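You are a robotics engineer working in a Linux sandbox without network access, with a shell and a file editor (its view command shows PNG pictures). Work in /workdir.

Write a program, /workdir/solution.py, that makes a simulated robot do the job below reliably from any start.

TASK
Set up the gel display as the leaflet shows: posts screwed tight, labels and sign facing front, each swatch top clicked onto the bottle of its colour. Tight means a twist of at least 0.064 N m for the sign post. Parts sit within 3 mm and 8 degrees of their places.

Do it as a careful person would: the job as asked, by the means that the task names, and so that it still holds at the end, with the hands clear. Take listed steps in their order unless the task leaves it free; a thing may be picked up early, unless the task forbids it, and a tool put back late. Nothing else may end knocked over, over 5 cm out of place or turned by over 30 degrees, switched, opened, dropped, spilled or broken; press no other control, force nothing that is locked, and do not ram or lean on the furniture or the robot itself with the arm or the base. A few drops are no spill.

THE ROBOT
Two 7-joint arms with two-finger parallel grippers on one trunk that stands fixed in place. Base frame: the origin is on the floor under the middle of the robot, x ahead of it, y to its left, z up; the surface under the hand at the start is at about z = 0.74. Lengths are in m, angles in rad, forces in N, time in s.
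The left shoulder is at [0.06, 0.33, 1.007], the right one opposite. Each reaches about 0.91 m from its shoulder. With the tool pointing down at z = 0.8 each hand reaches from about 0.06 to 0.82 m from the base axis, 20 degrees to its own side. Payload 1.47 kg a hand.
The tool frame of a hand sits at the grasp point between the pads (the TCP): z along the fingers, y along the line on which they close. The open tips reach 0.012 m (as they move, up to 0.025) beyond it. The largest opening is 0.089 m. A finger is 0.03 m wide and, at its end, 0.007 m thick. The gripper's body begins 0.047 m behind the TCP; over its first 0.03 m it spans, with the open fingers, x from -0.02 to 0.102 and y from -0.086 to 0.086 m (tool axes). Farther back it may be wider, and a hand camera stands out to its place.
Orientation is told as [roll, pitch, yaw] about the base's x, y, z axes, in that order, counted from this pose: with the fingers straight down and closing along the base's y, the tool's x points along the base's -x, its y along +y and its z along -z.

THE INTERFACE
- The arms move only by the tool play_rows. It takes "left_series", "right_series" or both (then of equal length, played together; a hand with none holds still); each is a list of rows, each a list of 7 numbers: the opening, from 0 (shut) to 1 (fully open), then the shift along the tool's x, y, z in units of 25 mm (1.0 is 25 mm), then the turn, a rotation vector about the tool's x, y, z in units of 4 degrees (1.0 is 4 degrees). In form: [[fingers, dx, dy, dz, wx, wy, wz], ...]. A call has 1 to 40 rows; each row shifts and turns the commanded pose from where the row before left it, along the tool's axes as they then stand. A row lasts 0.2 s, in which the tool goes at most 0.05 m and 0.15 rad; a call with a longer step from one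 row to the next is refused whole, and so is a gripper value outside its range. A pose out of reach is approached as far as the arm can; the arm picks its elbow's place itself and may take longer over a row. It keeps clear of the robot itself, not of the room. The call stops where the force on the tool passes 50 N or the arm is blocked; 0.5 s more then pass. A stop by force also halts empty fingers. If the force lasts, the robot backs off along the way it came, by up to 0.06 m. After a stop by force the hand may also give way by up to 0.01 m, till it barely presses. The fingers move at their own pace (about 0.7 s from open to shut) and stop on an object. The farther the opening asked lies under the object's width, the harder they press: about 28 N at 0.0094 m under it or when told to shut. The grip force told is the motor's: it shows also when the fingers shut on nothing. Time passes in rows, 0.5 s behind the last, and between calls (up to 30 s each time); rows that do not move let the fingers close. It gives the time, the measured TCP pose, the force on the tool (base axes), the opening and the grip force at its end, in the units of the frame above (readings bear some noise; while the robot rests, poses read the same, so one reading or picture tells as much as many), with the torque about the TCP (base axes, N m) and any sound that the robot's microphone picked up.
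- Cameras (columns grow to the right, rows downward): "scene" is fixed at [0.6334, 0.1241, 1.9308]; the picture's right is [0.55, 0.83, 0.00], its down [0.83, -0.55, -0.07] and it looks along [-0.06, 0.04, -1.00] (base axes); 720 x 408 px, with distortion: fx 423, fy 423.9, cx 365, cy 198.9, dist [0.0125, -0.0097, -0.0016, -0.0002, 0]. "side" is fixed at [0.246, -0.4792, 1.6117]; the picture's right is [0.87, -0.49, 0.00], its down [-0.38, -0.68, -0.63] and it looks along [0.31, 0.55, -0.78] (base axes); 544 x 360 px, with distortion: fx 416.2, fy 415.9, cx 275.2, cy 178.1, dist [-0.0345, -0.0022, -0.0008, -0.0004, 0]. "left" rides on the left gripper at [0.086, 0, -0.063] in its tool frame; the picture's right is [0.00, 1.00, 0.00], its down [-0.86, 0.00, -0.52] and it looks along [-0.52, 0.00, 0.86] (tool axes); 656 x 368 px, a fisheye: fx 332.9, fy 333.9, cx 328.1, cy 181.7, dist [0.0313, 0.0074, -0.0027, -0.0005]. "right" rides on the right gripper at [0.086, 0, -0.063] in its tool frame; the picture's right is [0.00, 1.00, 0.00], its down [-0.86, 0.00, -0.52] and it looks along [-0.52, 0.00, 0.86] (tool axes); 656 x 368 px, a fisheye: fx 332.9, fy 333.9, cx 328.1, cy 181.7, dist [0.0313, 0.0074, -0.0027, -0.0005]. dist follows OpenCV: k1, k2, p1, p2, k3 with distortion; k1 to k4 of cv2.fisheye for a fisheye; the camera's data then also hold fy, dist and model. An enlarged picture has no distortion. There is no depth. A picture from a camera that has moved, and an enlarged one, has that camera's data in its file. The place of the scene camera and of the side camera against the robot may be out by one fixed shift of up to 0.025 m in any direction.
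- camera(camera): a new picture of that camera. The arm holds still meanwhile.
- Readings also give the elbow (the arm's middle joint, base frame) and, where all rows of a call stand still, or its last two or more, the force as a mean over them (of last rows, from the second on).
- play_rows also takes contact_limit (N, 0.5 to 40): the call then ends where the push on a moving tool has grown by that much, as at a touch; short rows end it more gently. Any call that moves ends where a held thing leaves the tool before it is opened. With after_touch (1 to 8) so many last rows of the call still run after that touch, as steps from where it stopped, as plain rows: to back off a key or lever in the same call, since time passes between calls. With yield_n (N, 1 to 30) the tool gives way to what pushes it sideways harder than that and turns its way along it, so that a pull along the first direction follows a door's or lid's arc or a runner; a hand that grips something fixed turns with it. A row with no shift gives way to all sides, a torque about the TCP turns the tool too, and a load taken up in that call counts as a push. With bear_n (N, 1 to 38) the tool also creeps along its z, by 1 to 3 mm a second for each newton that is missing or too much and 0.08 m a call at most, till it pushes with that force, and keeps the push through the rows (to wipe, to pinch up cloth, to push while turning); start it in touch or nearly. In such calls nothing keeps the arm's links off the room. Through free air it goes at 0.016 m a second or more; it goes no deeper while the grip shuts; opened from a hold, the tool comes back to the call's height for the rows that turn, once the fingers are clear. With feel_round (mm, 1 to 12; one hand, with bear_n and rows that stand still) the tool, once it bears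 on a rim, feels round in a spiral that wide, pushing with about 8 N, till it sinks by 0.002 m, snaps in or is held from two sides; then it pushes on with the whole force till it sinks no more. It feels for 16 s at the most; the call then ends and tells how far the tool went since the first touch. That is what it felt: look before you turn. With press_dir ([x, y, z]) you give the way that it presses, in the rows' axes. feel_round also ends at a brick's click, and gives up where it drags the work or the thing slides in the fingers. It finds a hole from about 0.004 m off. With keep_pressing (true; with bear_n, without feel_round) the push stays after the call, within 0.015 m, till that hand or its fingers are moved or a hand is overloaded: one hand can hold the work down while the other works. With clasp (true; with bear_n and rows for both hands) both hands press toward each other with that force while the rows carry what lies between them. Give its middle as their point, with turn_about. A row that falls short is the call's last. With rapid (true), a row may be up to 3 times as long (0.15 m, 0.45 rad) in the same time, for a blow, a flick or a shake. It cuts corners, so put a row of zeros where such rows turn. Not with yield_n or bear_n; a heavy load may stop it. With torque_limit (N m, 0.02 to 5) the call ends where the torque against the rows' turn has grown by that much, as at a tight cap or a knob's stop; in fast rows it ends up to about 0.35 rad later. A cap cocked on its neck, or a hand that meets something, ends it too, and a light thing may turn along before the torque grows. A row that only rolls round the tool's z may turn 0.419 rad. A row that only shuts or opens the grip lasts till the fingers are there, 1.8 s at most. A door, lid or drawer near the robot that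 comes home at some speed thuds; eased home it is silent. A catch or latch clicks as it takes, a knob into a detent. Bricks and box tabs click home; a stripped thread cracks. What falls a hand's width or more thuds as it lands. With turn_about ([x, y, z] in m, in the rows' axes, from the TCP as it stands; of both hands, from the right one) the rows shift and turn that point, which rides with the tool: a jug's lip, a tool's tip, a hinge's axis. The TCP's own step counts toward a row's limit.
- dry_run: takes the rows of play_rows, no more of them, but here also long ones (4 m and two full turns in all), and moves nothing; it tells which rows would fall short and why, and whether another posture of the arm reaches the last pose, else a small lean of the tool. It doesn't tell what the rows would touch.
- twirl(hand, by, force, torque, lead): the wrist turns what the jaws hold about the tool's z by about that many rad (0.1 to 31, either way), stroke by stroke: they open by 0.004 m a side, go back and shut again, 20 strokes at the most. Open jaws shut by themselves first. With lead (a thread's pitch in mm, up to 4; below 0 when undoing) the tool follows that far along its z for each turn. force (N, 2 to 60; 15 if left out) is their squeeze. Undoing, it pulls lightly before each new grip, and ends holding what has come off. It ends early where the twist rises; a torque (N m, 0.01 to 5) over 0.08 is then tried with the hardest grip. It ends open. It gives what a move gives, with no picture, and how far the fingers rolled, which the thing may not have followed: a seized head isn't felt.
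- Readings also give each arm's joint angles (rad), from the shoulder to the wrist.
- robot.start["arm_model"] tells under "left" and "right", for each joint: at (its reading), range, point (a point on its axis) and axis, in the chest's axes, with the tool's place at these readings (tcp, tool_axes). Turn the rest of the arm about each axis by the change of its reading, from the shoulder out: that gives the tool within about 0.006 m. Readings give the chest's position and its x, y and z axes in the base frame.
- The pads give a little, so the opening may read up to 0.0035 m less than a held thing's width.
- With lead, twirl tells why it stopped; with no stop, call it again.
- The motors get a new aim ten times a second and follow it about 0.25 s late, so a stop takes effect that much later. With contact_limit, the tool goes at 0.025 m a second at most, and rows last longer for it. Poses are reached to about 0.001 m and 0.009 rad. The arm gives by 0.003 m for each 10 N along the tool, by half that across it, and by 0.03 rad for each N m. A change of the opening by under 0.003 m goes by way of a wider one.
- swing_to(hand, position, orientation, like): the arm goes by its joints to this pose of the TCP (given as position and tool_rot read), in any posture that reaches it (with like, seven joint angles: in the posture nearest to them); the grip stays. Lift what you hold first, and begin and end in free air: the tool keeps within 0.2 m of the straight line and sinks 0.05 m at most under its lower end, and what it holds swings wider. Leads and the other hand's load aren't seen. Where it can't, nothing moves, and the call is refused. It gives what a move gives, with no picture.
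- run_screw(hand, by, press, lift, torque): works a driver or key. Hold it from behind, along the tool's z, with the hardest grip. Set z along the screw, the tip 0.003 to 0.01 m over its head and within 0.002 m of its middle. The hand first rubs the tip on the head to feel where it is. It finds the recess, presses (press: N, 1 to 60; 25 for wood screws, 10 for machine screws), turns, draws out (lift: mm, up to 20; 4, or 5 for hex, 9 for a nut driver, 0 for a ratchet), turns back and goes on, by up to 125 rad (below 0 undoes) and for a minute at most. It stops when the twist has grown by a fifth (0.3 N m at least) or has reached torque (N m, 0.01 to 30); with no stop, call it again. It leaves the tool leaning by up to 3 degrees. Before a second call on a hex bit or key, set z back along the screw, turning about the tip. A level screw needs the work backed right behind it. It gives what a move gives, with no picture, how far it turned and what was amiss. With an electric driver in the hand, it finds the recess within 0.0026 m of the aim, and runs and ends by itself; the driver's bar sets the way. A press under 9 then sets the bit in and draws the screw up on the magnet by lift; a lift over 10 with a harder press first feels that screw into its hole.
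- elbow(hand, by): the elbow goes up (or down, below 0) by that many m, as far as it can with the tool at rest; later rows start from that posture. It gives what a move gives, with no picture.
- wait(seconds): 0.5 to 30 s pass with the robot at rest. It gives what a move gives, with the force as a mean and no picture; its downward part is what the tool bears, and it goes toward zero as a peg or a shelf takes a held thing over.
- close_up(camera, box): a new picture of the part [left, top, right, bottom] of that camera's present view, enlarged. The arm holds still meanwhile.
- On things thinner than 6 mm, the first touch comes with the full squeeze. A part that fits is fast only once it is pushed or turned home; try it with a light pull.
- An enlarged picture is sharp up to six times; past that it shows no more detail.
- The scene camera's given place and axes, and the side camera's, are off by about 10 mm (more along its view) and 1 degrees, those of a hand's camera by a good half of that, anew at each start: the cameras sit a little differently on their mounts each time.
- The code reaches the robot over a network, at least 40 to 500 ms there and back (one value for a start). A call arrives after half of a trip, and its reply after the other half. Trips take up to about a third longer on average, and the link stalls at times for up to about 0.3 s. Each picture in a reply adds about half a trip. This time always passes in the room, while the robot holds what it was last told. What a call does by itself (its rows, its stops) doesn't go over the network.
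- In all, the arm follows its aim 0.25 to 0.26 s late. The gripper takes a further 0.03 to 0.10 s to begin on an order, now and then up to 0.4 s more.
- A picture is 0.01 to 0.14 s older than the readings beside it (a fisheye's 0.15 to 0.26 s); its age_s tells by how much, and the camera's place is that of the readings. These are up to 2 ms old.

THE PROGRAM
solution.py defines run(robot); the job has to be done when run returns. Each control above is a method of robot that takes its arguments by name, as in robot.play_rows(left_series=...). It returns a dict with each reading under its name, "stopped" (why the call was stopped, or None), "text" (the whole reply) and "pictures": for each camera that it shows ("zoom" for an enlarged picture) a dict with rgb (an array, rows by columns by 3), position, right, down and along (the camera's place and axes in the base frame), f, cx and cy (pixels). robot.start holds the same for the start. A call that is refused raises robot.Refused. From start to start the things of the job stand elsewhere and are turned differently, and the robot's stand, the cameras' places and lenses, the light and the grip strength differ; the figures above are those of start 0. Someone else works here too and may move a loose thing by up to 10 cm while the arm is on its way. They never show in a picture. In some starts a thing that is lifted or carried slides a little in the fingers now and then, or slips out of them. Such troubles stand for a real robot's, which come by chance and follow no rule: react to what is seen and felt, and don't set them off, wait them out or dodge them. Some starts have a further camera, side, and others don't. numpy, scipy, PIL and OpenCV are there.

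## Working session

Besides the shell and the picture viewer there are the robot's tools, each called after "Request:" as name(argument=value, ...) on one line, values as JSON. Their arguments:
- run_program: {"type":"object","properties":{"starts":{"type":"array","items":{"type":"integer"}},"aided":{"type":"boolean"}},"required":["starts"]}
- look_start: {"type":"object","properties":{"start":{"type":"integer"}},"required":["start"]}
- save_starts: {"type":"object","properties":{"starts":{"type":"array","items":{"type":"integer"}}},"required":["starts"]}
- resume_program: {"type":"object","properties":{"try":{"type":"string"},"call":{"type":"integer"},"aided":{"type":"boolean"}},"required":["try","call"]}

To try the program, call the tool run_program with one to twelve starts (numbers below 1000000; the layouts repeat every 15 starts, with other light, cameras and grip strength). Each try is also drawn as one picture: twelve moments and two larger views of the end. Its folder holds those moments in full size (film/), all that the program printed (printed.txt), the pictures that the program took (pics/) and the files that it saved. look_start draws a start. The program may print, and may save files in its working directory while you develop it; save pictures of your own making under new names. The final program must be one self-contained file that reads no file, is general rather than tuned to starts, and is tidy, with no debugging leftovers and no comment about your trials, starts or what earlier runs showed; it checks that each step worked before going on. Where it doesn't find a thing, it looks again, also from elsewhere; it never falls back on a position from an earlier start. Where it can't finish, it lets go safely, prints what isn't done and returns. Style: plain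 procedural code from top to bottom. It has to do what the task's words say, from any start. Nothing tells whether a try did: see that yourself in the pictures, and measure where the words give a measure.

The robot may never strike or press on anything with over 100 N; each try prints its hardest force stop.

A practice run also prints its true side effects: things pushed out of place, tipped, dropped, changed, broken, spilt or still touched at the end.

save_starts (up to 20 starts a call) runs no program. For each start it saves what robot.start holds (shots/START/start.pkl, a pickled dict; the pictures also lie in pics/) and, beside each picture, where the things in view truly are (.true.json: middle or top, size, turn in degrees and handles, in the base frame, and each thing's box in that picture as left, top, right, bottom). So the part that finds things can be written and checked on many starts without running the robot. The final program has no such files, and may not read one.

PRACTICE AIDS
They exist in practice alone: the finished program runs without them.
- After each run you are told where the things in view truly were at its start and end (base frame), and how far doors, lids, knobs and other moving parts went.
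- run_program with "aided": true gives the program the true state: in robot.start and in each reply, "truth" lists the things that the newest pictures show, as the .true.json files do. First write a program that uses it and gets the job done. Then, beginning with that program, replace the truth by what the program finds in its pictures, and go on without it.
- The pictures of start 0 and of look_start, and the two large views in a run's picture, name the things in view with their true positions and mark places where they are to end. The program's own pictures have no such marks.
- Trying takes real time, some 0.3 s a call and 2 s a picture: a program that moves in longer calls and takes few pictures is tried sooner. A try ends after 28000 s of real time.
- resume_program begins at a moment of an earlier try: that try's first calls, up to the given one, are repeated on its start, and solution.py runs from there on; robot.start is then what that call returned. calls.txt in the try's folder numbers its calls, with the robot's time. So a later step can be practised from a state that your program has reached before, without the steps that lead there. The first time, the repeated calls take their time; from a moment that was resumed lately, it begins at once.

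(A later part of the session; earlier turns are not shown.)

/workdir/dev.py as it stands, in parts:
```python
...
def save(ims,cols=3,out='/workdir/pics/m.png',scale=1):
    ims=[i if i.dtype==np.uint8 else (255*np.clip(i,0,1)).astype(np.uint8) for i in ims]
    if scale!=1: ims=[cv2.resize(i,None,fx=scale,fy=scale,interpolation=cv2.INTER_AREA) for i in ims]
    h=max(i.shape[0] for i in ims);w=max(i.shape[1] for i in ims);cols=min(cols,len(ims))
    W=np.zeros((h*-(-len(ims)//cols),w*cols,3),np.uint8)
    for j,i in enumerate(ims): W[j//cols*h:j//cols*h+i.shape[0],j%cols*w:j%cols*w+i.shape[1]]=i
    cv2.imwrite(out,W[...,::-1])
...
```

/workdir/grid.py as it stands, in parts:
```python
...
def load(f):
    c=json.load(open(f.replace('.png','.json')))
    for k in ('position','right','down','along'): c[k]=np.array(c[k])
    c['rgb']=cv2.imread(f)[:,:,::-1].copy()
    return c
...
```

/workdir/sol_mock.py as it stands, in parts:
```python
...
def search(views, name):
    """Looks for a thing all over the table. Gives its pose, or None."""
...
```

View /workdir/runs/037_start215/film.png

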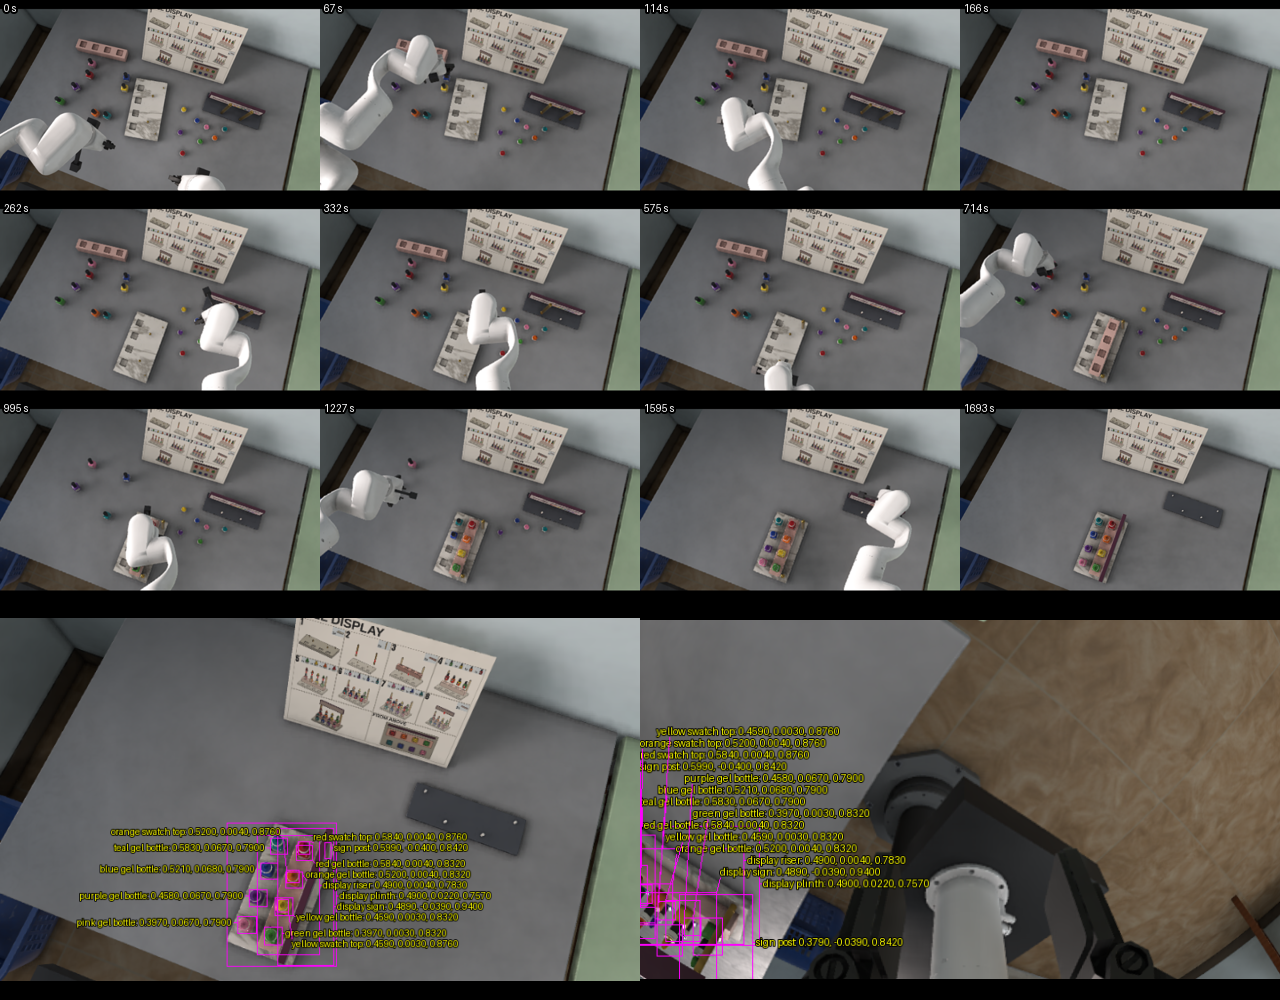

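```bash
cd /workdir && python3 - <<'EOF'
import glob,re,collections
c=collections.Counter()
for f in sorted(glob.glob('runs/030_*/debug.txt')+glob.glob('runs/027_*/debug.txt')):
    cur=None;heard=collections.defaultdict(bool);done=set()
    for l in open(f):
        m=re.search(r'INSTALL (.*)',l)
        if m: cur=m.group(1).strip()
        if 'heard=' in l and 'seat' in l and cur: heard[cur]=True
        m=re.search(r' done (\w+ top)',l)
        if m: done.add(m.group(1))
    for n in done:
        c[heard[n]]+=1
        if not heard[n]: print(f,n)
print('tops seated with a click heard / without:',c)
EOF
grep -h "twirl" runs/030_start125/debug.txt | cut -c1-250
python3 - <<'EOF'
import glob,re
from PIL import Image, ImageDraw
# scene surveys after a setback: four close_ups in a row, after two waits
for s in (213,220,223):
    L=[l.split() for l in open(f'/workdir/runs/037_start{s}/calls.txt')]
    print(s,[(l[0],l[1]) for k,l in enumerate(L) if l[-1]=='wait' and k>8])
EOF
```

```text
tops seated with a click heard / without: Counter({True: 160})
  96  408.7   twirl tighten<work<carry_on {'by': 25, 'force': 20, 'torque': 0.1, 'lead': 1.0} z 0.8955 F [0.5, -0.2, 0.3] w 0.0216 fingers rolled=18.675
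  97  427.5   twirl tighten<work<carry_on {'by': 25, 'force': 20, 'torque': 0.1, 'lead': 1.0} z 0.8955 F [-0.1, 0.3, -0.1] w 0.0216 stopped=the twist at the wrist rose to the torque asked for fingers rolled=0.035
 133  590.5   twirl tighten<work<carry_on {'by': 25, 'force': 20, 'torque': 0.1, 'lead': 1.0} z 0.8955 F [-0.1, 0.2, -0.6] w 0.0215 stopped=the twist at the wrist rose to the torque asked for fingers rolled=18.832
213 [('234', '835.2'), ('236', '838.3'), ('650', '2012.5'), ('652', '2015.2')]
220 [('217', '813.8'), ('219', '816.6'), ('367', '1263.0'), ('369', '1265.5'), ('681', '2088.4'), ('683', '2091.0')]
223 [('173', '686.9'), ('175', '689.8'), ('277', '1029.1'), ('279', '1032.0'), ('706', '2246.4'), ('708', '2249.1')]
```

```bash
cd /workdir && python3 - <<'EOF'
import glob,json,re
from PIL import Image, ImageDraw
ev=[(213,234),(220,217),(223,173),(223,277)]
M=Image.new('RGB',(1600,1600),'white')
for r,(s,c) in enumerate(ev):
    L=[l.split() for l in open(f'runs/037_start{s}/calls.txt')]
    ups=[int(l[0]) for l in L if l[-1]=='close_up']
    pics=sorted(glob.glob(f'runs/037_start{s}/pics/*_zoom.png'))
    print(s,len(ups),len(pics))
    k=sum(u<c for u in ups)
    for j,i in enumerate((k-2,k-1,k+6,k+7)):
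        im=Image.open(pics[i]).convert('RGB');im.thumbnail((400,400));ImageDraw.Draw(im).text((5,5),f'{s} call {ups[i]}',fill='red');M.paste(im,(400*j,400*r))
M.resize((1200,1200)).save('/tmp/sl.png')
EOF
```

```text
213 167 167
220 178 178
223 180 180
223 180 180
```

View /tmp/sl.png

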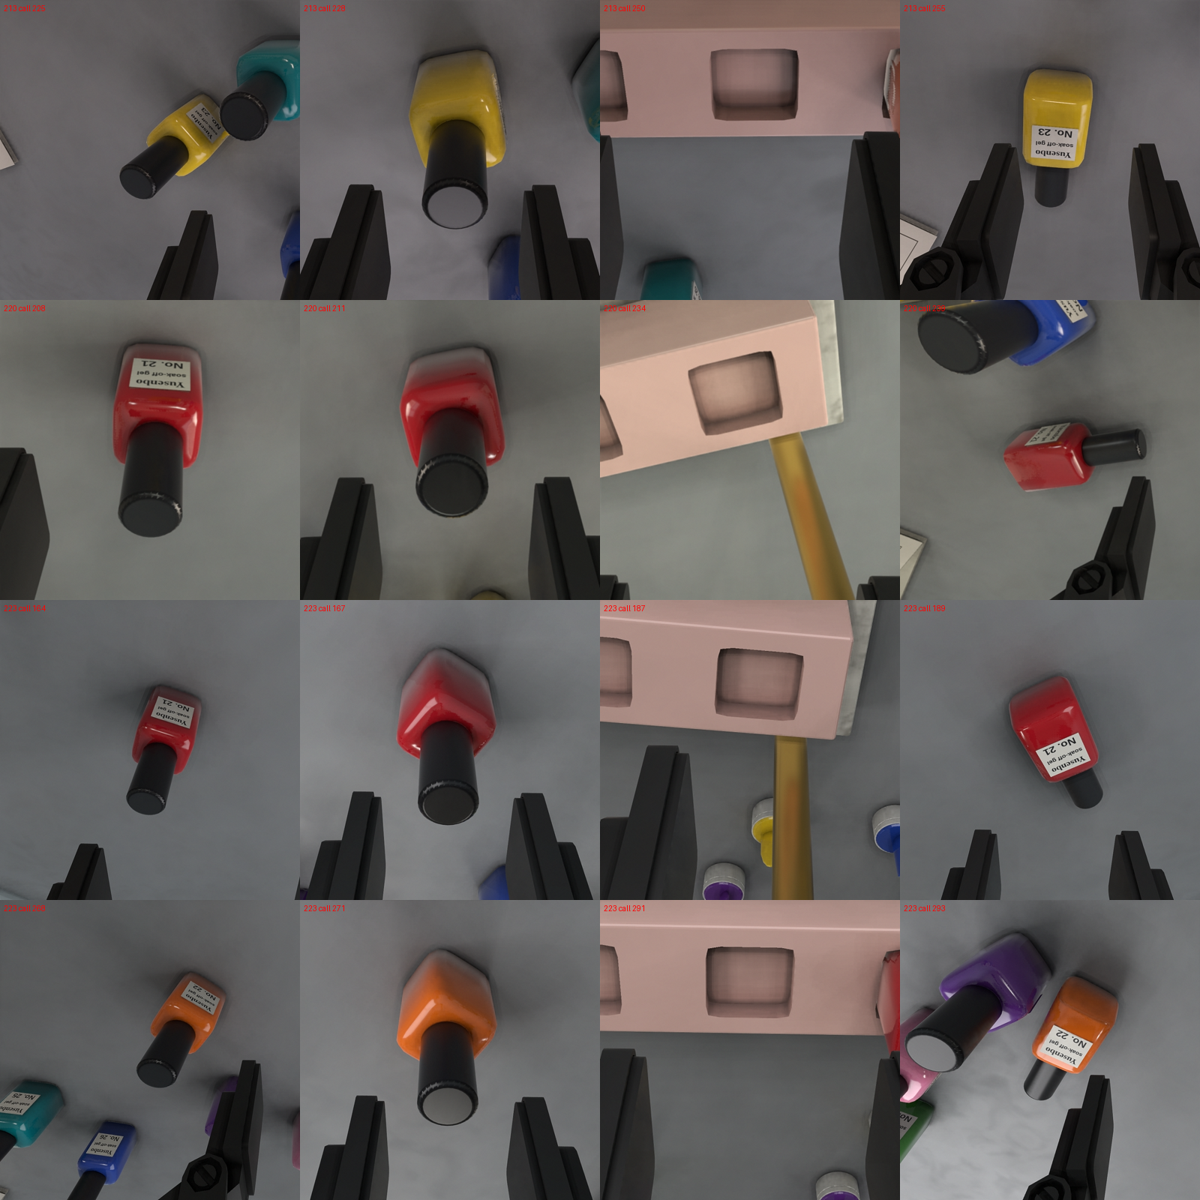

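Request:
run_program(starts=[224,225,226,227,228,229,230,231,232,233,234,235])

```text
start 224: the program ran to its end; ended at 1870 s after 599 calls; force stops 0; side effects: none; picture: runs/038_start224/film.png
truly, at the start (base frame, m): display plinth middle [0.612, 0.106, 0.757], turned -170.0 degrees; display sign middle [0.788, -0.197, 0.777], turned -91.0 degrees; display riser middle [0.838, 0.357, 0.761], turned 86.0 degrees; red gel bottle middle [0.752, 0.483, 0.776], turned -116.0 degrees; orange gel bottle middle [0.568, 0.42, 0.776], turned -86.0 degrees; yellow gel bottle middle [0.684, 0.245, 0.776], turned -100.0 degrees; green gel bottle middle [0.501, 0.485, 0.776], turned -109.0 degrees; teal gel bottle middle [0.573, 0.31, 0.776], turned -85.0 degrees; blue gel bottle middle [0.735, 0.32, 0.776], turned -76.0 degrees; purple gel bottle middle [0.647, 0.405, 0.776], turned -154.0 degrees; pink gel bottle middle [0.646, 0.523, 0.776], turned -116.0 degrees; sign post middle [0.733, -0.151, 0.829], turned -91.0 degrees; sign post middle [0.732, -0.241, 0.829], turned -91.0 degrees; red swatch top middle [0.512, -0.19, 0.758], turned 35.0 degrees; orange swatch top middle [0.676, -0.274, 0.758], turned -82.0 degrees; yellow swatch top middle [0.658, -0.05, 0.758], turned -102.0 degrees
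truly, at the end (base frame, m): display plinth middle [0.466, 0.033, 0.757], turned -169.0 degrees; display sign middle [0.479, -0.026, 0.94], turned -169.0 degrees; display riser middle [0.47, 0.015, 0.783], turned 11.0 degrees; red gel bottle middle [0.562, 0.032, 0.832], turned -169.0 degrees; orange gel bottle middle [0.502, 0.02, 0.832], turned -169.0 degrees; yellow gel bottle middle [0.441, 0.01, 0.832], turned -169.0 degrees; green gel bottle middle [0.378, -0.002, 0.832], turned -169.0 degrees; teal gel bottle middle [0.55, 0.095, 0.79], turned -169.0 degrees; blue gel bottle middle [0.488, 0.083, 0.79], turned -169.0 degrees; purple gel bottle middle [0.427, 0.071, 0.79], turned -169.0 degrees; pink gel bottle middle [0.366, 0.06, 0.79], turned -168.0 degrees; sign post middle [0.37, -0.049, 0.842], turned -74.0 degrees; sign post middle [0.586, -0.006, 0.842], turned -70.0 degrees; red swatch top middle [0.562, 0.032, 0.876], turned -168.0 degrees; orange swatch top middle [0.502, 0.02, 0.876], turned -171.0 degrees; yellow swatch top middle [0.441, 0.01, 0.876], turned -170.0 degrees
The display is set up.

start 225: the program ran to its end; ended at 1855 s after 628 calls; force stops 0; side effects: none; picture: runs/038_start225/film.png
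truly, at the start (base frame, m): display plinth middle [0.716, 0.172, 0.757], turned -173.0 degrees; display sign middle [0.795, -0.126, 0.777], turned -82.0 degrees; display riser middle [0.833, 0.53, 0.761], turned 106.0 degrees; red gel bottle middle [0.762, 0.357, 0.776], turned -90.0 degrees; orange gel bottle middle [0.527, 0.378, 0.776], turned -68.0 degrees; yellow gel bottle middle [0.726, 0.303, 0.776], turned -77.0 degrees; green gel bottle middle [0.739, 0.405, 0.776], turned -8.0 degrees; teal gel bottle middle [0.534, 0.223, 0.776], turned -94.0 degrees; blue gel bottle middle [0.681, 0.382, 0.776], turned -80.0 degrees; purple gel bottle middle [0.734, 0.488, 0.776], turned -92.0 degrees; pink gel bottle middle [0.674, 0.503, 0.776], turned -58.0 degrees; sign post middle [0.733, -0.089, 0.829], turned -82.0 degrees; sign post middle [0.746, -0.178, 0.829], turned -82.0 degrees; red swatch top middle [0.552, -0.122, 0.758], turned -108.0 degrees; orange swatch top middle [0.665, -0.291, 0.758], turned -58.0 degrees; yellow swatch top middle [0.66, -0.047, 0.758], turned 55.0 degrees
truly, at the end (base frame, m): display plinth middle [0.455, 0.064, 0.757], turned -173.0 degrees; display sign middle [0.463, 0.004, 0.94], turned -173.0 degrees; display riser middle [0.457, 0.046, 0.783], turned 7.0 degrees; red gel bottle middle [0.549, 0.057, 0.832], turned -172.0 degrees; orange gel bottle middle [0.489, 0.051, 0.832], turned -173.0 degrees; yellow gel bottle middle [0.426, 0.043, 0.832], turned -173.0 degrees; green gel bottle middle [0.366, 0.034, 0.832], turned -173.0 degrees; teal gel bottle middle [0.542, 0.122, 0.79], turned -173.0 degrees; blue gel bottle middle [0.481, 0.113, 0.79], turned -172.0 degrees; purple gel bottle middle [0.419, 0.106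, 0.79], turned -172.0 degrees; pink gel bottle middle [0.358, 0.098, 0.79], turned -172.0 degrees; sign post middle [0.354, -0.011, 0.842], turned -73.0 degrees; sign post middle [0.572, 0.018, 0.842], turned -68.0 degrees; red swatch top middle [0.549, 0.057, 0.876], turned -174.0 degrees; orange swatch top middle [0.489, 0.051, 0.876], turned -169.0 degrees; yellow swatch top middle [0.426, 0.043, 0.876], turned -172.0 degrees
Setback: the green top is not where it was seen
The display is set up.

start 226: the program ran to its end; ended at 1968 s after 625 calls; force stops 0; side effects: none; picture: runs/038_start226/film.png
truly, at the start (base frame, m): display plinth middle [0.68, 0.198, 0.757], turned 178.0 degrees; display sign middle [0.868, -0.134, 0.777], turned -82.0 degrees; display riser middle [0.844, 0.454, 0.761], turned -107.0 degrees; red gel bottle middle [0.74, 0.48, 0.776], turned -75.0 degrees; orange gel bottle middle [0.667, 0.383, 0.776], turned -98.0 degrees; yellow gel bottle middle [0.732, 0.328, 0.776], turned -91.0 degrees; green gel bottle middle [0.649, 0.559, 0.776], turned -87.0 degrees; teal gel bottle middle [0.558, 0.322, 0.776], turned -82.0 degrees; blue gel bottle middle [0.742, 0.386, 0.776], turned -12.0 degrees; purple gel bottle middle [0.568, 0.399, 0.776], turned 44.0 degrees; pink gel bottle middle [0.699, 0.582, 0.776], turned -100.0 degrees; sign post middle [0.806, -0.097, 0.829], turned -82.0 degrees; sign post middle [0.819, -0.186, 0.829], turned -82.0 degrees; red swatch top middle [0.597, -0.084, 0.758], turned -96.0 degrees; orange swatch top middle [0.59, -0.201, 0.758], turned 157.0 degrees; yellow swatch top middle [0.703, -0.016, 0.758], turned -112.0 degrees
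truly, at the end (base frame, m): display plinth middle [0.465, 0.043, 0.757], turned -168.0 degrees; display sign middle [0.476, -0.016, 0.94], turned -168.0 degrees; display riser middle [0.468, 0.025, 0.783], turned 12.0 degrees; red gel bottle middle [0.559, 0.044, 0.832], turned -168.0 degrees; orange gel bottle middle [0.498, 0.031, 0.832], turned -168.0 degrees; yellow gel bottle middle [0.438, 0.018, 0.832], turned -169.0 degrees; green gel bottle middle [0.377, 0.005, 0.832], turned -168.0 degrees; teal gel bottle middle [0.546, 0.107, 0.79], turned -168.0 degrees; blue gel bottle middle [0.485, 0.094, 0.79], turned -168.0 degrees; purple gel bottle middle [0.425, 0.081, 0.79], turned -168.0 degrees; pink gel bottle middle [0.364, 0.069, 0.79], turned -168.0 degrees; sign post middle [0.37, -0.039, 0.842], turned -66.0 degrees; sign post middle [0.585, 0.005, 0.842], turned -68.0 degrees; red swatch top middle [0.559, 0.044, 0.876], turned -168.0 degrees; orange swatch top middle [0.498, 0.031, 0.876], turned -167.0 degrees; yellow swatch top middle [0.438, 0.018, 0.876], turned -168.0 degrees
Setback: the green top is not where it was seen
The display is set up.

start 227: the program ran to its end; ended at 1698 s after 582 calls; force stops 0; side effects: none; picture: runs/038_start227/film.png
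truly, at the start (base frame, m): display plinth middle [0.576, 0.031, 0.757], turned -16.0 degrees; display sign middle [0.799, -0.321, 0.777], turned -95.0 degrees; display riser middle [0.882, 0.39, 0.761], turned 151.0 degrees; red gel bottle middle [0.697, 0.377, 0.776], turned -65.0 degrees; orange gel bottle middle [0.552, 0.199, 0.776], turned -118.0 degrees; yellow gel bottle middle [0.774, 0.19, 0.776], turned 42.0 degrees; green gel bottle middle [0.618, 0.44, 0.776], turned -133.0 degrees; teal gel bottle middle [0.634, 0.277, 0.776], turned -78.0 degrees; blue gel bottle middle [0.703, 0.265, 0.776], turned -88.0 degrees; purple gel bottle middle [0.515, 0.258, 0.776], turned -147.0 degrees; pink gel bottle middle [0.639, 0.354, 0.776], turned -118.0 degrees; sign post middle [0.747, -0.271, 0.829], turned -95.0 degrees; sign post middle [0.739, -0.361, 0.829], turned -95.0 degrees; red swatch top middle [0.528, -0.292, 0.758], turned -168.0 degrees; orange swatch top middle [0.595, -0.273, 0.758], turned -84.0 degrees; yellow swatch top middle [0.659, -0.142, 0.758], turned -88.0 degrees
truly, at the end (base frame, m): display plinth middle [0.467, 0.029, 0.757], turned -14.0 degrees; display sign middle [0.482, 0.088, 0.94], turned -14.0 degrees; display riser middle [0.471, 0.047, 0.783], turned -14.0 degrees; red gel bottle middle [0.381, 0.069, 0.832], turned -14.0 degrees; orange gel bottle middle [0.441, 0.055, 0.832], turned -14.0 degrees; yellow gel bottle middle [0.501, 0.039, 0.832], turned -15.0 degrees; green gel bottle middle [0.56, 0.023, 0.832], turned -14.0 degrees; teal gel bottle middle [0.365, 0.008, 0.79], turned -14.0 degrees; blue gel bottle middle [0.426, -0.008, 0.79], turned -14.0 degrees; purple gel bottle middle [0.485, -0.024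, 0.79], turned -14.0 degrees; pink gel bottle middle [0.546, -0.038, 0.79], turned -14.0 degrees; sign post middle [0.588, 0.061, 0.842], turned -64.0 degrees; sign post middle [0.375, 0.115, 0.842], turned -20.0 degrees; red swatch top middle [0.381, 0.069, 0.876], turned -16.0 degrees; orange swatch top middle [0.441, 0.055, 0.876], turned -12.0 degrees; yellow swatch top middle [0.501, 0.039, 0.876], turned -14.0 degrees
The display is set up.

start 228: the program ran to its end; ended at 1662 s after 570 calls; force stops 0; side effects: none; picture: runs/038_start228/film.png
truly, at the start (base frame, m): display plinth middle [0.598, -0.017, 0.757], turned -22.0 degrees; display sign middle [0.784, -0.295, 0.777], turned -86.0 degrees; display riser middle [0.869, 0.248, 0.761], turned 15.0 degrees; red gel bottle middle [0.671, 0.324, 0.776], turned -94.0 degrees; orange gel bottle middle [0.5, 0.239, 0.776], turned -69.0 degrees; yellow gel bottle middle [0.704, 0.162, 0.776], turned -63.0 degrees; green gel bottle middle [0.742, 0.368, 0.776], turned -112.0 degrees; teal gel bottle middle [0.646, 0.14, 0.776], turned -101.0 degrees; blue gel bottle middle [0.65, 0.246, 0.776], turned -97.0 degrees; purple gel bottle middle [0.576, 0.313, 0.776], turned -102.0 degrees; pink gel bottle middle [0.654, 0.406, 0.776], turned -120.0 degrees; sign post middle [0.725, -0.254, 0.829], turned -86.0 degrees; sign post middle [0.731, -0.344, 0.829], turned -86.0 degrees; red swatch top middle [0.52, -0.313, 0.758], turned -117.0 degrees; orange swatch top middle [0.551, -0.377, 0.758], turned -27.0 degrees; yellow swatch top middle [0.549, -0.185, 0.758], turned -58.0 degrees
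truly, at the end (base frame, m): display plinth middle [0.501, -0.014, 0.757], turned -22.0 degrees; display sign middle [0.524, 0.042, 0.94], turned -22.0 degrees; display riser middle [0.508, 0.003, 0.783], turned -22.0 degrees; red gel bottle middle [0.422, 0.039, 0.832], turned -23.0 degrees; orange gel bottle middle [0.479, 0.014, 0.832], turned -23.0 degrees; yellow gel bottle middle [0.537, -0.009, 0.832], turned -22.0 degrees; green gel bottle middle [0.593, -0.033, 0.832], turned -23.0 degrees; teal gel bottle middle [0.397, -0.02, 0.79], turned -22.0 degrees; blue gel bottle middle [0.454, -0.045, 0.79], turned -23.0 degrees; purple gel bottle middle [0.511, -0.068, 0.79], turned -22.0 degrees; pink gel bottle middle [0.569, -0.092, 0.79], turned -21.0 degrees; sign post middle [0.625, 0.001, 0.842], turned -63.0 degrees; sign post middle [0.422, 0.084, 0.842], turned -13.0 degrees; red swatch top middle [0.422, 0.039, 0.876], turned -23.0 degrees; orange swatch top middle [0.479, 0.014, 0.876], turned -23.0 degrees; yellow swatch top middle [0.537, -0.009, 0.876], turned -23.0 degrees
The display is set up.

start 229: the program ran to its end; ended at 1834 s after 590 calls; force stops 0; side effects: none; picture: runs/038_start229/film.png
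truly, at the start (base frame, m): display plinth middle [0.502, 0.064, 0.757], turned -169.0 degrees; display sign middle [0.806, -0.108, 0.777], turned -96.0 degrees; display riser middle [0.903, 0.511, 0.761], turned 127.0 degrees; red gel bottle middle [0.731, 0.468, 0.776], turned -102.0 degrees; orange gel bottle middle [0.479, 0.309, 0.776], turned -142.0 degrees; yellow gel bottle middle [0.818, 0.19, 0.776], turned -50.0 degrees; green gel bottle middle [0.511, 0.511, 0.776], turned -122.0 degrees; teal gel bottle middle [0.561, 0.332, 0.776], turned 168.0 degrees; blue gel bottle middle [0.684, 0.324, 0.776], turned -120.0 degrees; purple gel bottle middle [0.566, 0.392, 0.776], turned -81.0 degrees; pink gel bottle middle [0.565, 0.45, 0.776], turned -89.0 degrees; sign post middle [0.755, -0.057, 0.829], turned -96.0 degrees; sign post middle [0.746, -0.147, 0.829], turned -96.0 degrees; red swatch top middle [0.542, -0.231, 0.758], turned -157.0 degrees; orange swatch top middle [0.727, -0.281, 0.758], turned -75.0 degrees; yellow swatch top middle [0.69, -0.063, 0.758], turned -91.0 degrees
truly, at the end (base frame, m): display plinth middle [0.47, 0.039, 0.757], turned -168.0 degrees; display sign middle [0.483, -0.02, 0.94], turned -168.0 degrees; display riser middle [0.474, 0.021, 0.783], turned 12.0 degrees; red gel bottle middle [0.565, 0.04, 0.832], turned -168.0 degrees; orange gel bottle middle [0.503, 0.026, 0.832], turned -168.0 degrees; yellow gel bottle middle [0.444, 0.015, 0.832], turned -168.0 degrees; green gel bottle middle [0.383, 0.001, 0.832], turned -169.0 degrees; teal gel bottle middle [0.552, 0.104, 0.79], turned -168.0 degrees; blue gel bottle middle [0.49, 0.091, 0.79], turned -168.0 degrees; purple gel bottle middle [0.429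, 0.077, 0.79], turned -168.0 degrees; pink gel bottle middle [0.369, 0.064, 0.79], turned -168.0 degrees; sign post middle [0.375, -0.044, 0.842], turned -78.0 degrees; sign post middle [0.59, 0.002, 0.842], turned -83.0 degrees; red swatch top middle [0.565, 0.04, 0.876], turned -168.0 degrees; orange swatch top middle [0.503, 0.026, 0.876], turned -166.0 degrees; yellow swatch top middle [0.444, 0.015, 0.876], turned -165.0 degrees
The display is set up.

start 230: the program ran to its end; ended at 1673 s after 571 calls; force stops 0; side effects: none; picture: runs/038_start230/film.png
truly, at the start (base frame, m): display plinth middle [0.658, 0.062, 0.757], turned -170.0 degrees; display sign middle [0.819, -0.319, 0.777], turned -90.0 degrees; display riser middle [0.857, 0.375, 0.761], turned -84.0 degrees; red gel bottle middle [0.716, 0.378, 0.776], turned -88.0 degrees; orange gel bottle middle [0.555, 0.274, 0.776], turned -106.0 degrees; yellow gel bottle middle [0.713, 0.195, 0.776], turned -80.0 degrees; green gel bottle middle [0.55, 0.451, 0.776], turned -95.0 degrees; teal gel bottle middle [0.563, 0.22, 0.776], turned -101.0 degrees; blue gel bottle middle [0.765, 0.207, 0.776], turned -75.0 degrees; purple gel bottle middle [0.638, 0.412, 0.776], turned -38.0 degrees; pink gel bottle middle [0.772, 0.391, 0.776], turned -83.0 degrees; sign post middle [0.763, -0.274, 0.829], turned -90.0 degrees; sign post middle [0.762, -0.364, 0.829], turned -90.0 degrees; red swatch top middle [0.524, -0.162, 0.758], turned -91.0 degrees; orange swatch top middle [0.64, -0.278, 0.758], turned -129.0 degrees; yellow swatch top middle [0.716, -0.102, 0.758], turned -120.0 degrees
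truly, at the end (base frame, m): display plinth middle [0.49, 0.022, 0.757], turned -180.0 degrees; display sign middle [0.49, -0.039, 0.94], turned -180.0 degrees; display riser middle [0.491, 0.004, 0.783], turned -180.0 degrees; red gel bottle middle [0.583, 0.004, 0.832], turned 180.0 degrees; orange gel bottle middle [0.521, 0.003, 0.832], turned 180.0 degrees; yellow gel bottle middle [0.46, 0.003, 0.832], turned -180.0 degrees; green gel bottle middle [0.398, 0.003, 0.832], turned 179.0 degrees; teal gel bottle middle [0.582, 0.067, 0.79], turned 180.0 degrees; blue gel bottle middle [0.521, 0.067, 0.79], turned 180.0 degrees; purple gel bottle middle [0.459, 0.067, 0.79], turned -179.0 degrees; pink gel bottle middle [0.397, 0.068, 0.79], turned 180.0 degrees; sign post middle [0.38, -0.039, 0.842], turned -39.0 degrees; sign post middle [0.6, -0.039, 0.842], turned -37.0 degrees; red swatch top middle [0.583, 0.004, 0.876], turned -179.0 degrees; orange swatch top middle [0.521, 0.003, 0.876], turned 179.0 degrees; yellow swatch top middle [0.46, 0.003, 0.876], turned 179.0 degrees
The display is set up.

start 231: the program ran to its end; ended at 1687 s after 583 calls; force stops 0; side effects: none; picture: runs/038_start231/film.png
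truly, at the start (base frame, m): display plinth middle [0.616, 0.059, 0.757], turned -3.0 degrees; display sign middle [0.827, -0.197, 0.777], turned -80.0 degrees; display riser middle [0.782, 0.348, 0.761], turned -96.0 degrees; red gel bottle middle [0.694, 0.389, 0.776], turned -64.0 degrees; orange gel bottle middle [0.591, 0.289, 0.776], turned 167.0 degrees; yellow gel bottle middle [0.681, 0.238, 0.776], turned -94.0 degrees; green gel bottle middle [0.705, 0.505, 0.776], turned 69.0 degrees; teal gel bottle middle [0.625, 0.214, 0.776], turned -72.0 degrees; blue gel bottle middle [0.702, 0.299, 0.776], turned -122.0 degrees; purple gel bottle middle [0.53, 0.341, 0.776], turned -61.0 degrees; pink gel bottle middle [0.616, 0.413, 0.776], turned 46.0 degrees; sign post middle [0.764, -0.162, 0.829], turned -80.0 degrees; sign post middle [0.779, -0.25, 0.829], turned -80.0 degrees; red swatch top middle [0.515, -0.249, 0.758], turned -85.0 degrees; orange swatch top middle [0.588, -0.38, 0.758], turned -91.0 degrees; yellow swatch top middle [0.636, -0.058, 0.758], turned -176.0 degrees
truly, at the end (base frame, m): display plinth middle [0.49, -0.016, 0.757], turned 24.0 degrees; display sign middle [0.466, 0.04, 0.94], turned 24.0 degrees; display riser middle [0.482, 0.0, 0.783], turned -156.0 degrees; red gel bottle middle [0.398, -0.038, 0.832], turned 24.0 degrees; orange gel bottle middle [0.454, -0.012, 0.832], turned 24.0 degrees; yellow gel bottle middle [0.51, 0.013, 0.832], turned 24.0 degrees; green gel bottle middle [0.567, 0.037, 0.832], turned 24.0 degrees; teal gel bottle middle [0.424, -0.096, 0.79], turned 24.0 degrees; blue gel bottle middle [0.481, -0.071, 0.79], turned 24.0 degrees; purple gel bottle middle [0.536, -0.046, 0.79], turned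 23.0 degrees; pink gel bottle middle [0.593, -0.021, 0.79], turned 24.0 degrees; sign post middle [0.565, 0.085, 0.842], turned -51.0 degrees; sign post middle [0.364, -0.005, 0.842], turned -49.0 degrees; red swatch top middle [0.398, -0.038, 0.876], turned 23.0 degrees; orange swatch top middle [0.454, -0.012, 0.876], turned 24.0 degrees; yellow swatch top middle [0.51, 0.013, 0.876], turned 25.0 degrees
The display is set up.

start 232: the program ran to its end; ended at 1731 s after 570 calls; force stops 0; side effects: none; picture: runs/038_start232/film.png
truly, at the start (base frame, m): display plinth middle [0.533, 0.041, 0.757], turned 85.0 degrees; display sign middle [0.814, -0.228, 0.777], turned -92.0 degrees; display riser middle [0.799, 0.145, 0.761], turned 80.0 degrees; red gel bottle middle [0.555, 0.303, 0.776], turned -74.0 degrees; orange gel bottle middle [0.635, 0.291, 0.776], turned -118.0 degrees; yellow gel bottle middle [0.688, 0.111, 0.776], turned -54.0 degrees; green gel bottle middle [0.624, 0.453, 0.776], turned -99.0 degrees; teal gel bottle middle [0.608, 0.23, 0.776], turned -52.0 degrees; blue gel bottle middle [0.709, 0.258, 0.776], turned -108.0 degrees; purple gel bottle middle [0.555, 0.408, 0.776], turned 73.0 degrees; pink gel bottle middle [0.698, 0.371, 0.776], turned -168.0 degrees; sign post middle [0.759, -0.181, 0.829], turned -92.0 degrees; sign post middle [0.757, -0.271, 0.829], turned -92.0 degrees; red swatch top middle [0.508, -0.176, 0.758], turned -125.0 degrees; orange swatch top middle [0.693, -0.369, 0.758], turned -68.0 degrees; yellow swatch top middle [0.703, -0.091, 0.758], turned -91.0 degrees
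truly, at the end (base frame, m): display plinth middle [0.495, 0.023, 0.757], turned 100.0 degrees; display sign middle [0.436, 0.014, 0.94], turned 100.0 degrees; display riser middle [0.477, 0.02, 0.783], turned -80.0 degrees; red gel bottle middle [0.493, -0.072, 0.832], turned 100.0 degrees; orange gel bottle middle [0.482, -0.011, 0.832], turned 100.0 degrees; yellow gel bottle middle [0.472, 0.051, 0.832], turned 101.0 degrees; green gel bottle middle [0.46, 0.111, 0.832], turned 101.0 degrees; teal gel bottle middle [0.557, -0.06, 0.79], turned 100.0 degrees; blue gel bottle middle [0.545, 0.001, 0.79], turned 100.0 degrees; purple gel bottle middle [0.534, 0.062, 0.79], turned 100.0 degrees; pink gel bottle middle [0.523, 0.123, 0.79], turned 100.0 degrees; sign post middle [0.416, 0.121, 0.842], turned -36.0 degrees; sign post middle [0.454, -0.096, 0.842], turned -73.0 degrees; red swatch top middle [0.493, -0.072, 0.876], turned 100.0 degrees; orange swatch top middle [0.482, -0.011, 0.876], turned 101.0 degrees; yellow swatch top middle [0.472, 0.051, 0.876], turned 99.0 degrees
The display is set up.

start 233: the program ran to its end; ended at 1781 s after 614 calls; force stops 0; side effects: none; picture: runs/038_start233/film.png
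truly, at the start (base frame, m): display plinth middle [0.664, -0.119, 0.757], turned -7.0 degrees; display sign middle [0.794, -0.427, 0.777], turned -100.0 degrees; display riser middle [0.908, 0.276, 0.761], turned -12.0 degrees; red gel bottle middle [0.792, 0.163, 0.776], turned -81.0 degrees; orange gel bottle middle [0.514, 0.155, 0.776], turned -97.0 degrees; yellow gel bottle middle [0.774, 0.11, 0.776], turned -72.0 degrees; green gel bottle middle [0.505, 0.249, 0.776], turned -39.0 degrees; teal gel bottle middle [0.662, 0.132, 0.776], turned -125.0 degrees; blue gel bottle middle [0.709, 0.069, 0.776], turned -135.0 degrees; purple gel bottle middle [0.633, 0.284, 0.776], turned -124.0 degrees; pink gel bottle middle [0.711, 0.346, 0.776], turned 82.0 degrees; sign post middle [0.747, -0.374, 0.829], turned -100.0 degrees; sign post middle [0.732, -0.462, 0.829], turned -100.0 degrees; red swatch top middle [0.487, -0.336, 0.758], turned -97.0 degrees; orange swatch top middle [0.667, -0.45, 0.758], turned -93.0 degrees; yellow swatch top middle [0.667, -0.266, 0.758], turned -99.0 degrees
truly, at the end (base frame, m): display plinth middle [0.49, -0.016, 0.757], turned -9.0 degrees; display sign middle [0.5, 0.043, 0.94], turned -9.0 degrees; display riser middle [0.493, 0.001, 0.783], turned 171.0 degrees; red gel bottle middle [0.401, 0.016, 0.832], turned -9.0 degrees; orange gel bottle middle [0.462, 0.006, 0.832], turned -9.0 degrees; yellow gel bottle middle [0.523, -0.004, 0.832], turned -9.0 degrees; green gel bottle middle [0.585, -0.014, 0.832], turned -9.0 degrees; teal gel bottle middle [0.391, -0.047, 0.79], turned -9.0 degrees; blue gel bottle middle [0.452, -0.057, 0.79], turned -8.0 degrees; purple gel bottle middle [0.513, -0.066,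 0.79], turned -9.0 degrees; pink gel bottle middle [0.574, -0.077, 0.79], turned -10.0 degrees; sign post middle [0.609, 0.026, 0.842], turned -60.0 degrees; sign post middle [0.392, 0.062, 0.842], turned -15.0 degrees; red swatch top middle [0.401, 0.016, 0.876], turned -11.0 degrees; orange swatch top middle [0.462, 0.006, 0.876], turned -10.0 degrees; yellow swatch top middle [0.523, -0.004, 0.876], turned -11.0 degrees
The display is set up.

start 234: the program ran to its end; ended at 1654 s after 563 calls; force stops 0; side effects: none; picture: runs/038_start234/film.png
truly, at the start (base frame, m): display plinth middle [0.556, 0.031, 0.757], turned -5.0 degrees; display sign middle [0.801, -0.329, 0.777], turned -102.0 degrees; display riser middle [0.859, 0.427, 0.761], turned -81.0 degrees; red gel bottle middle [0.712, 0.351, 0.776], turned -77.0 degrees; orange gel bottle middle [0.528, 0.292, 0.776], turned -142.0 degrees; yellow gel bottle middle [0.759, 0.132, 0.776], turned -116.0 degrees; green gel bottle middle [0.512, 0.421, 0.776], turned -122.0 degrees; teal gel bottle middle [0.612, 0.26, 0.776], turned -47.0 degrees; blue gel bottle middle [0.734, 0.294, 0.776], turned -109.0 degrees; purple gel bottle middle [0.586, 0.358, 0.776], turned -125.0 degrees; pink gel bottle middle [0.585, 0.42, 0.776], turned -72.0 degrees; sign post middle [0.756, -0.273, 0.829], turned -102.0 degrees; sign post middle [0.737, -0.361, 0.829], turned -102.0 degrees; red swatch top middle [0.571, -0.277, 0.758], turned -66.0 degrees; orange swatch top middle [0.647, -0.368, 0.758], turned 22.0 degrees; yellow swatch top middle [0.723, -0.129, 0.758], turned -102.0 degrees
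truly, at the end (base frame, m): display plinth middle [0.471, 0.009, 0.757], turned -7.0 degrees; display sign middle [0.478, 0.069, 0.94], turned -7.0 degrees; display riser middle [0.474, 0.026, 0.783], turned -7.0 degrees; red gel bottle middle [0.38, 0.038, 0.832], turned -7.0 degrees; orange gel bottle middle [0.442, 0.03, 0.832], turned -7.0 degrees; yellow gel bottle middle [0.504, 0.022, 0.832], turned -7.0 degrees; green gel bottle middle [0.565, 0.015, 0.832], turned -6.0 degrees; teal gel bottle middle [0.373, -0.026, 0.79], turned -7.0 degrees; blue gel bottle middle [0.434, -0.034, 0.79], turned -7.0 degrees; purple gel bottle middle [0.496, -0.04, 0.79], turned -7.0 degrees; pink gel bottle middle [0.558, -0.048, 0.79], turned -7.0 degrees; sign post middle [0.587, 0.057, 0.842], turned -62.0 degrees; sign post middle [0.369, 0.082, 0.842], turned -55.0 degrees; red swatch top middle [0.38, 0.038, 0.876], turned -8.0 degrees; orange swatch top middle [0.442, 0.03, 0.876], turned -7.0 degrees; yellow swatch top middle [0.504, 0.022, 0.876], turned -4.0 degrees
The display is set up.

start 235: the program ran to its end; ended at 2105 s after 643 calls; force stops 0; side effects: none; picture: runs/038_start235/film.png
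truly, at the start (base frame, m): display plinth middle [0.499, 0.145, 0.757], turned -22.0 degrees; display sign middle [0.819, -0.136, 0.777], turned -84.0 degrees; display riser middle [0.858, 0.525, 0.761], turned 27.0 degrees; red gel bottle middle [0.768, 0.374, 0.776], turned -46.0 degrees; orange gel bottle middle [0.534, 0.386, 0.776], turned -39.0 degrees; yellow gel bottle middle [0.685, 0.304, 0.776], turned 80.0 degrees; green gel bottle middle [0.559, 0.52, 0.776], turned -123.0 degrees; teal gel bottle middle [0.6, 0.31, 0.776], turned -70.0 degrees; blue gel bottle middle [0.664, 0.368, 0.776], turned -113.0 degrees; purple gel bottle middle [0.498, 0.456, 0.776], turned -74.0 degrees; pink gel bottle middle [0.576, 0.459, 0.776], turned -124.0 degrees; sign post middle [0.759, -0.097, 0.829], turned -84.0 degrees; sign post middle [0.768, -0.187, 0.829], turned -84.0 degrees; red swatch top middle [0.487, -0.139, 0.758], turned -108.0 degrees; orange swatch top middle [0.704, -0.263, 0.758], turned -96.0 degrees; yellow swatch top middle [0.556, -0.089, 0.758], turned -103.0 degrees
truly, at the end (base frame, m): display plinth middle [0.445, 0.077, 0.757], turned -47.0 degrees; display sign middle [0.488, 0.119, 0.94], turned -47.0 degrees; display riser middle [0.458, 0.089, 0.783], turned -47.0 degrees; red gel bottle middle [0.396, 0.157, 0.832], turned -47.0 degrees; orange gel bottle middle [0.437, 0.111, 0.832], turned -47.0 degrees; yellow gel bottle middle [0.479, 0.066, 0.832], turned -47.0 degrees; green gel bottle middle [0.522, 0.02, 0.832], turned -47.0 degrees; teal gel bottle middle [0.348, 0.113, 0.79], turned -47.0 degrees; blue gel bottle middle [0.39, 0.067, 0.79], turned -47.0 degrees; purple gel bottle middle [0.432, 0.022, 0.79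], turned -47.0 degrees; pink gel bottle middle [0.475, -0.023, 0.79], turned -47.0 degrees; sign post middle [0.564, 0.039, 0.842], turned -82.0 degrees; sign post middle [0.413, 0.198, 0.842], turned -36.0 degrees; red swatch top middle [0.396, 0.157, 0.876], turned -47.0 degrees; orange swatch top middle [0.437, 0.111, 0.876], turned -46.0 degrees; yellow swatch top middle [0.479, 0.066, 0.876], turned -45.0 degrees
Setback: the yellow bottle is not where it was seen
The display is set up.
```

```bash
cd /workdir && md5sum solution.py old/sol_037.py runs/037_start212/solution.py runs/038_start235/solution.py && grep -n "^import\|^from" solution.py && grep -c "" solution.py && grep -n "print(" solution.py && python3 - <<'EOF'
import glob,json
import numpy as np
from PIL import Image, ImageDraw
M=Image.new('RGB',(1800,1350),'white')
for k,s in enumerate(range(224,236)):
    fs=sorted(glob.glob(f'runs/038_start{s}/pics/*_zoom.png'))[-4:]
    f=min(fs[::-1],key=lambda f:round(json.load(open(f[:-3]+'json'))['f']/Image.open(f).size[0],1))
    im=Image.open(f).convert('RGB');im.thumbnail((448,448));ImageDraw.Draw(im).text((5,5),f'{s} {f[-12:-9]}/{fs[-1][-12:-9]}',fill='red')
    M.paste(im,(450*(k%4),450*(k//4)))
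M.save('/tmp/end2.png')
EOF
```

```text
ce986d7ece8938de9d3241f0d1890a91  solution.py
ce986d7ece8938de9d3241f0d1890a91  old/sol_037.py
ce986d7ece8938de9d3241f0d1890a91  runs/037_start212/solution.py
ce986d7ece8938de9d3241f0d1890a91  runs/038_start235/solution.py
6:import functools
7:import itertools
9:import cv2
10:import numpy as np
11:from scipy.optimize import linear_sum_assignment
12:from scipy.spatial import ConvexHull
13:from scipy.spatial.transform import Rotation
2021
1999:        print('Setback:', str(trouble)[:90])
2021:    print('Not done: ' + ', '.join(open_steps()) if open_steps() else 'The display is set up.')
```

View /tmp/end2.png

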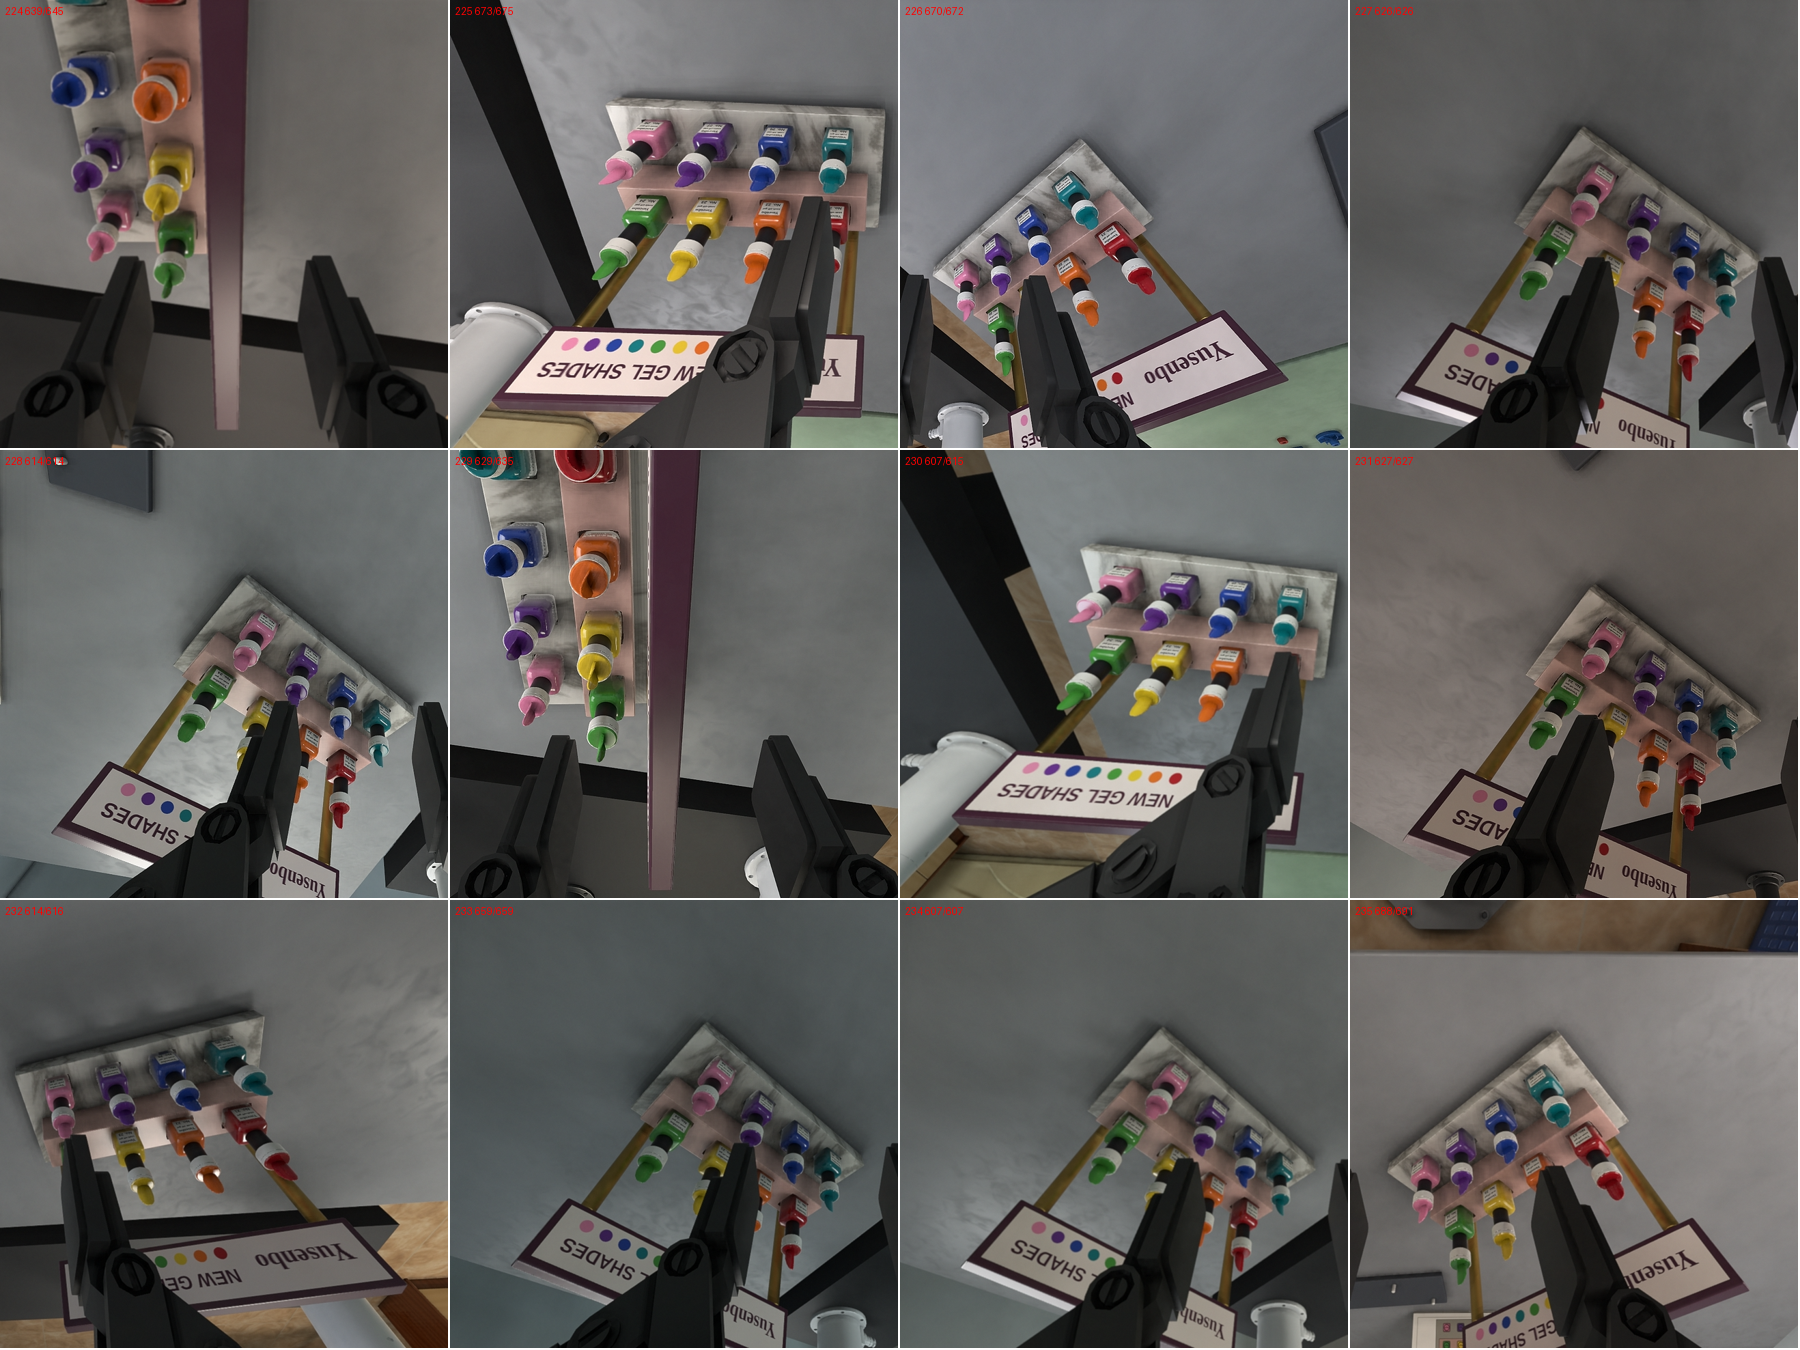

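```bash
cd /workdir && python3 - <<'EOF'
import glob
from PIL import Image, ImageDraw
M=Image.new('RGB',(1350,900),'white')
for r,s in enumerate((224,232)):
    for k,f in enumerate(sorted(glob.glob(f'runs/038_start{s}/pics/*_zoom.png'))[-3:]):
        im=Image.open(f).convert('RGB');im.thumbnail((448,448));ImageDraw.Draw(im).text((5,5),f'{s} {f[-12:-9]}',fill='red');M.paste(im,(450*k,450*r))
M.save('/tmp/end3.png')
EOF
```

```text
(no output)
```

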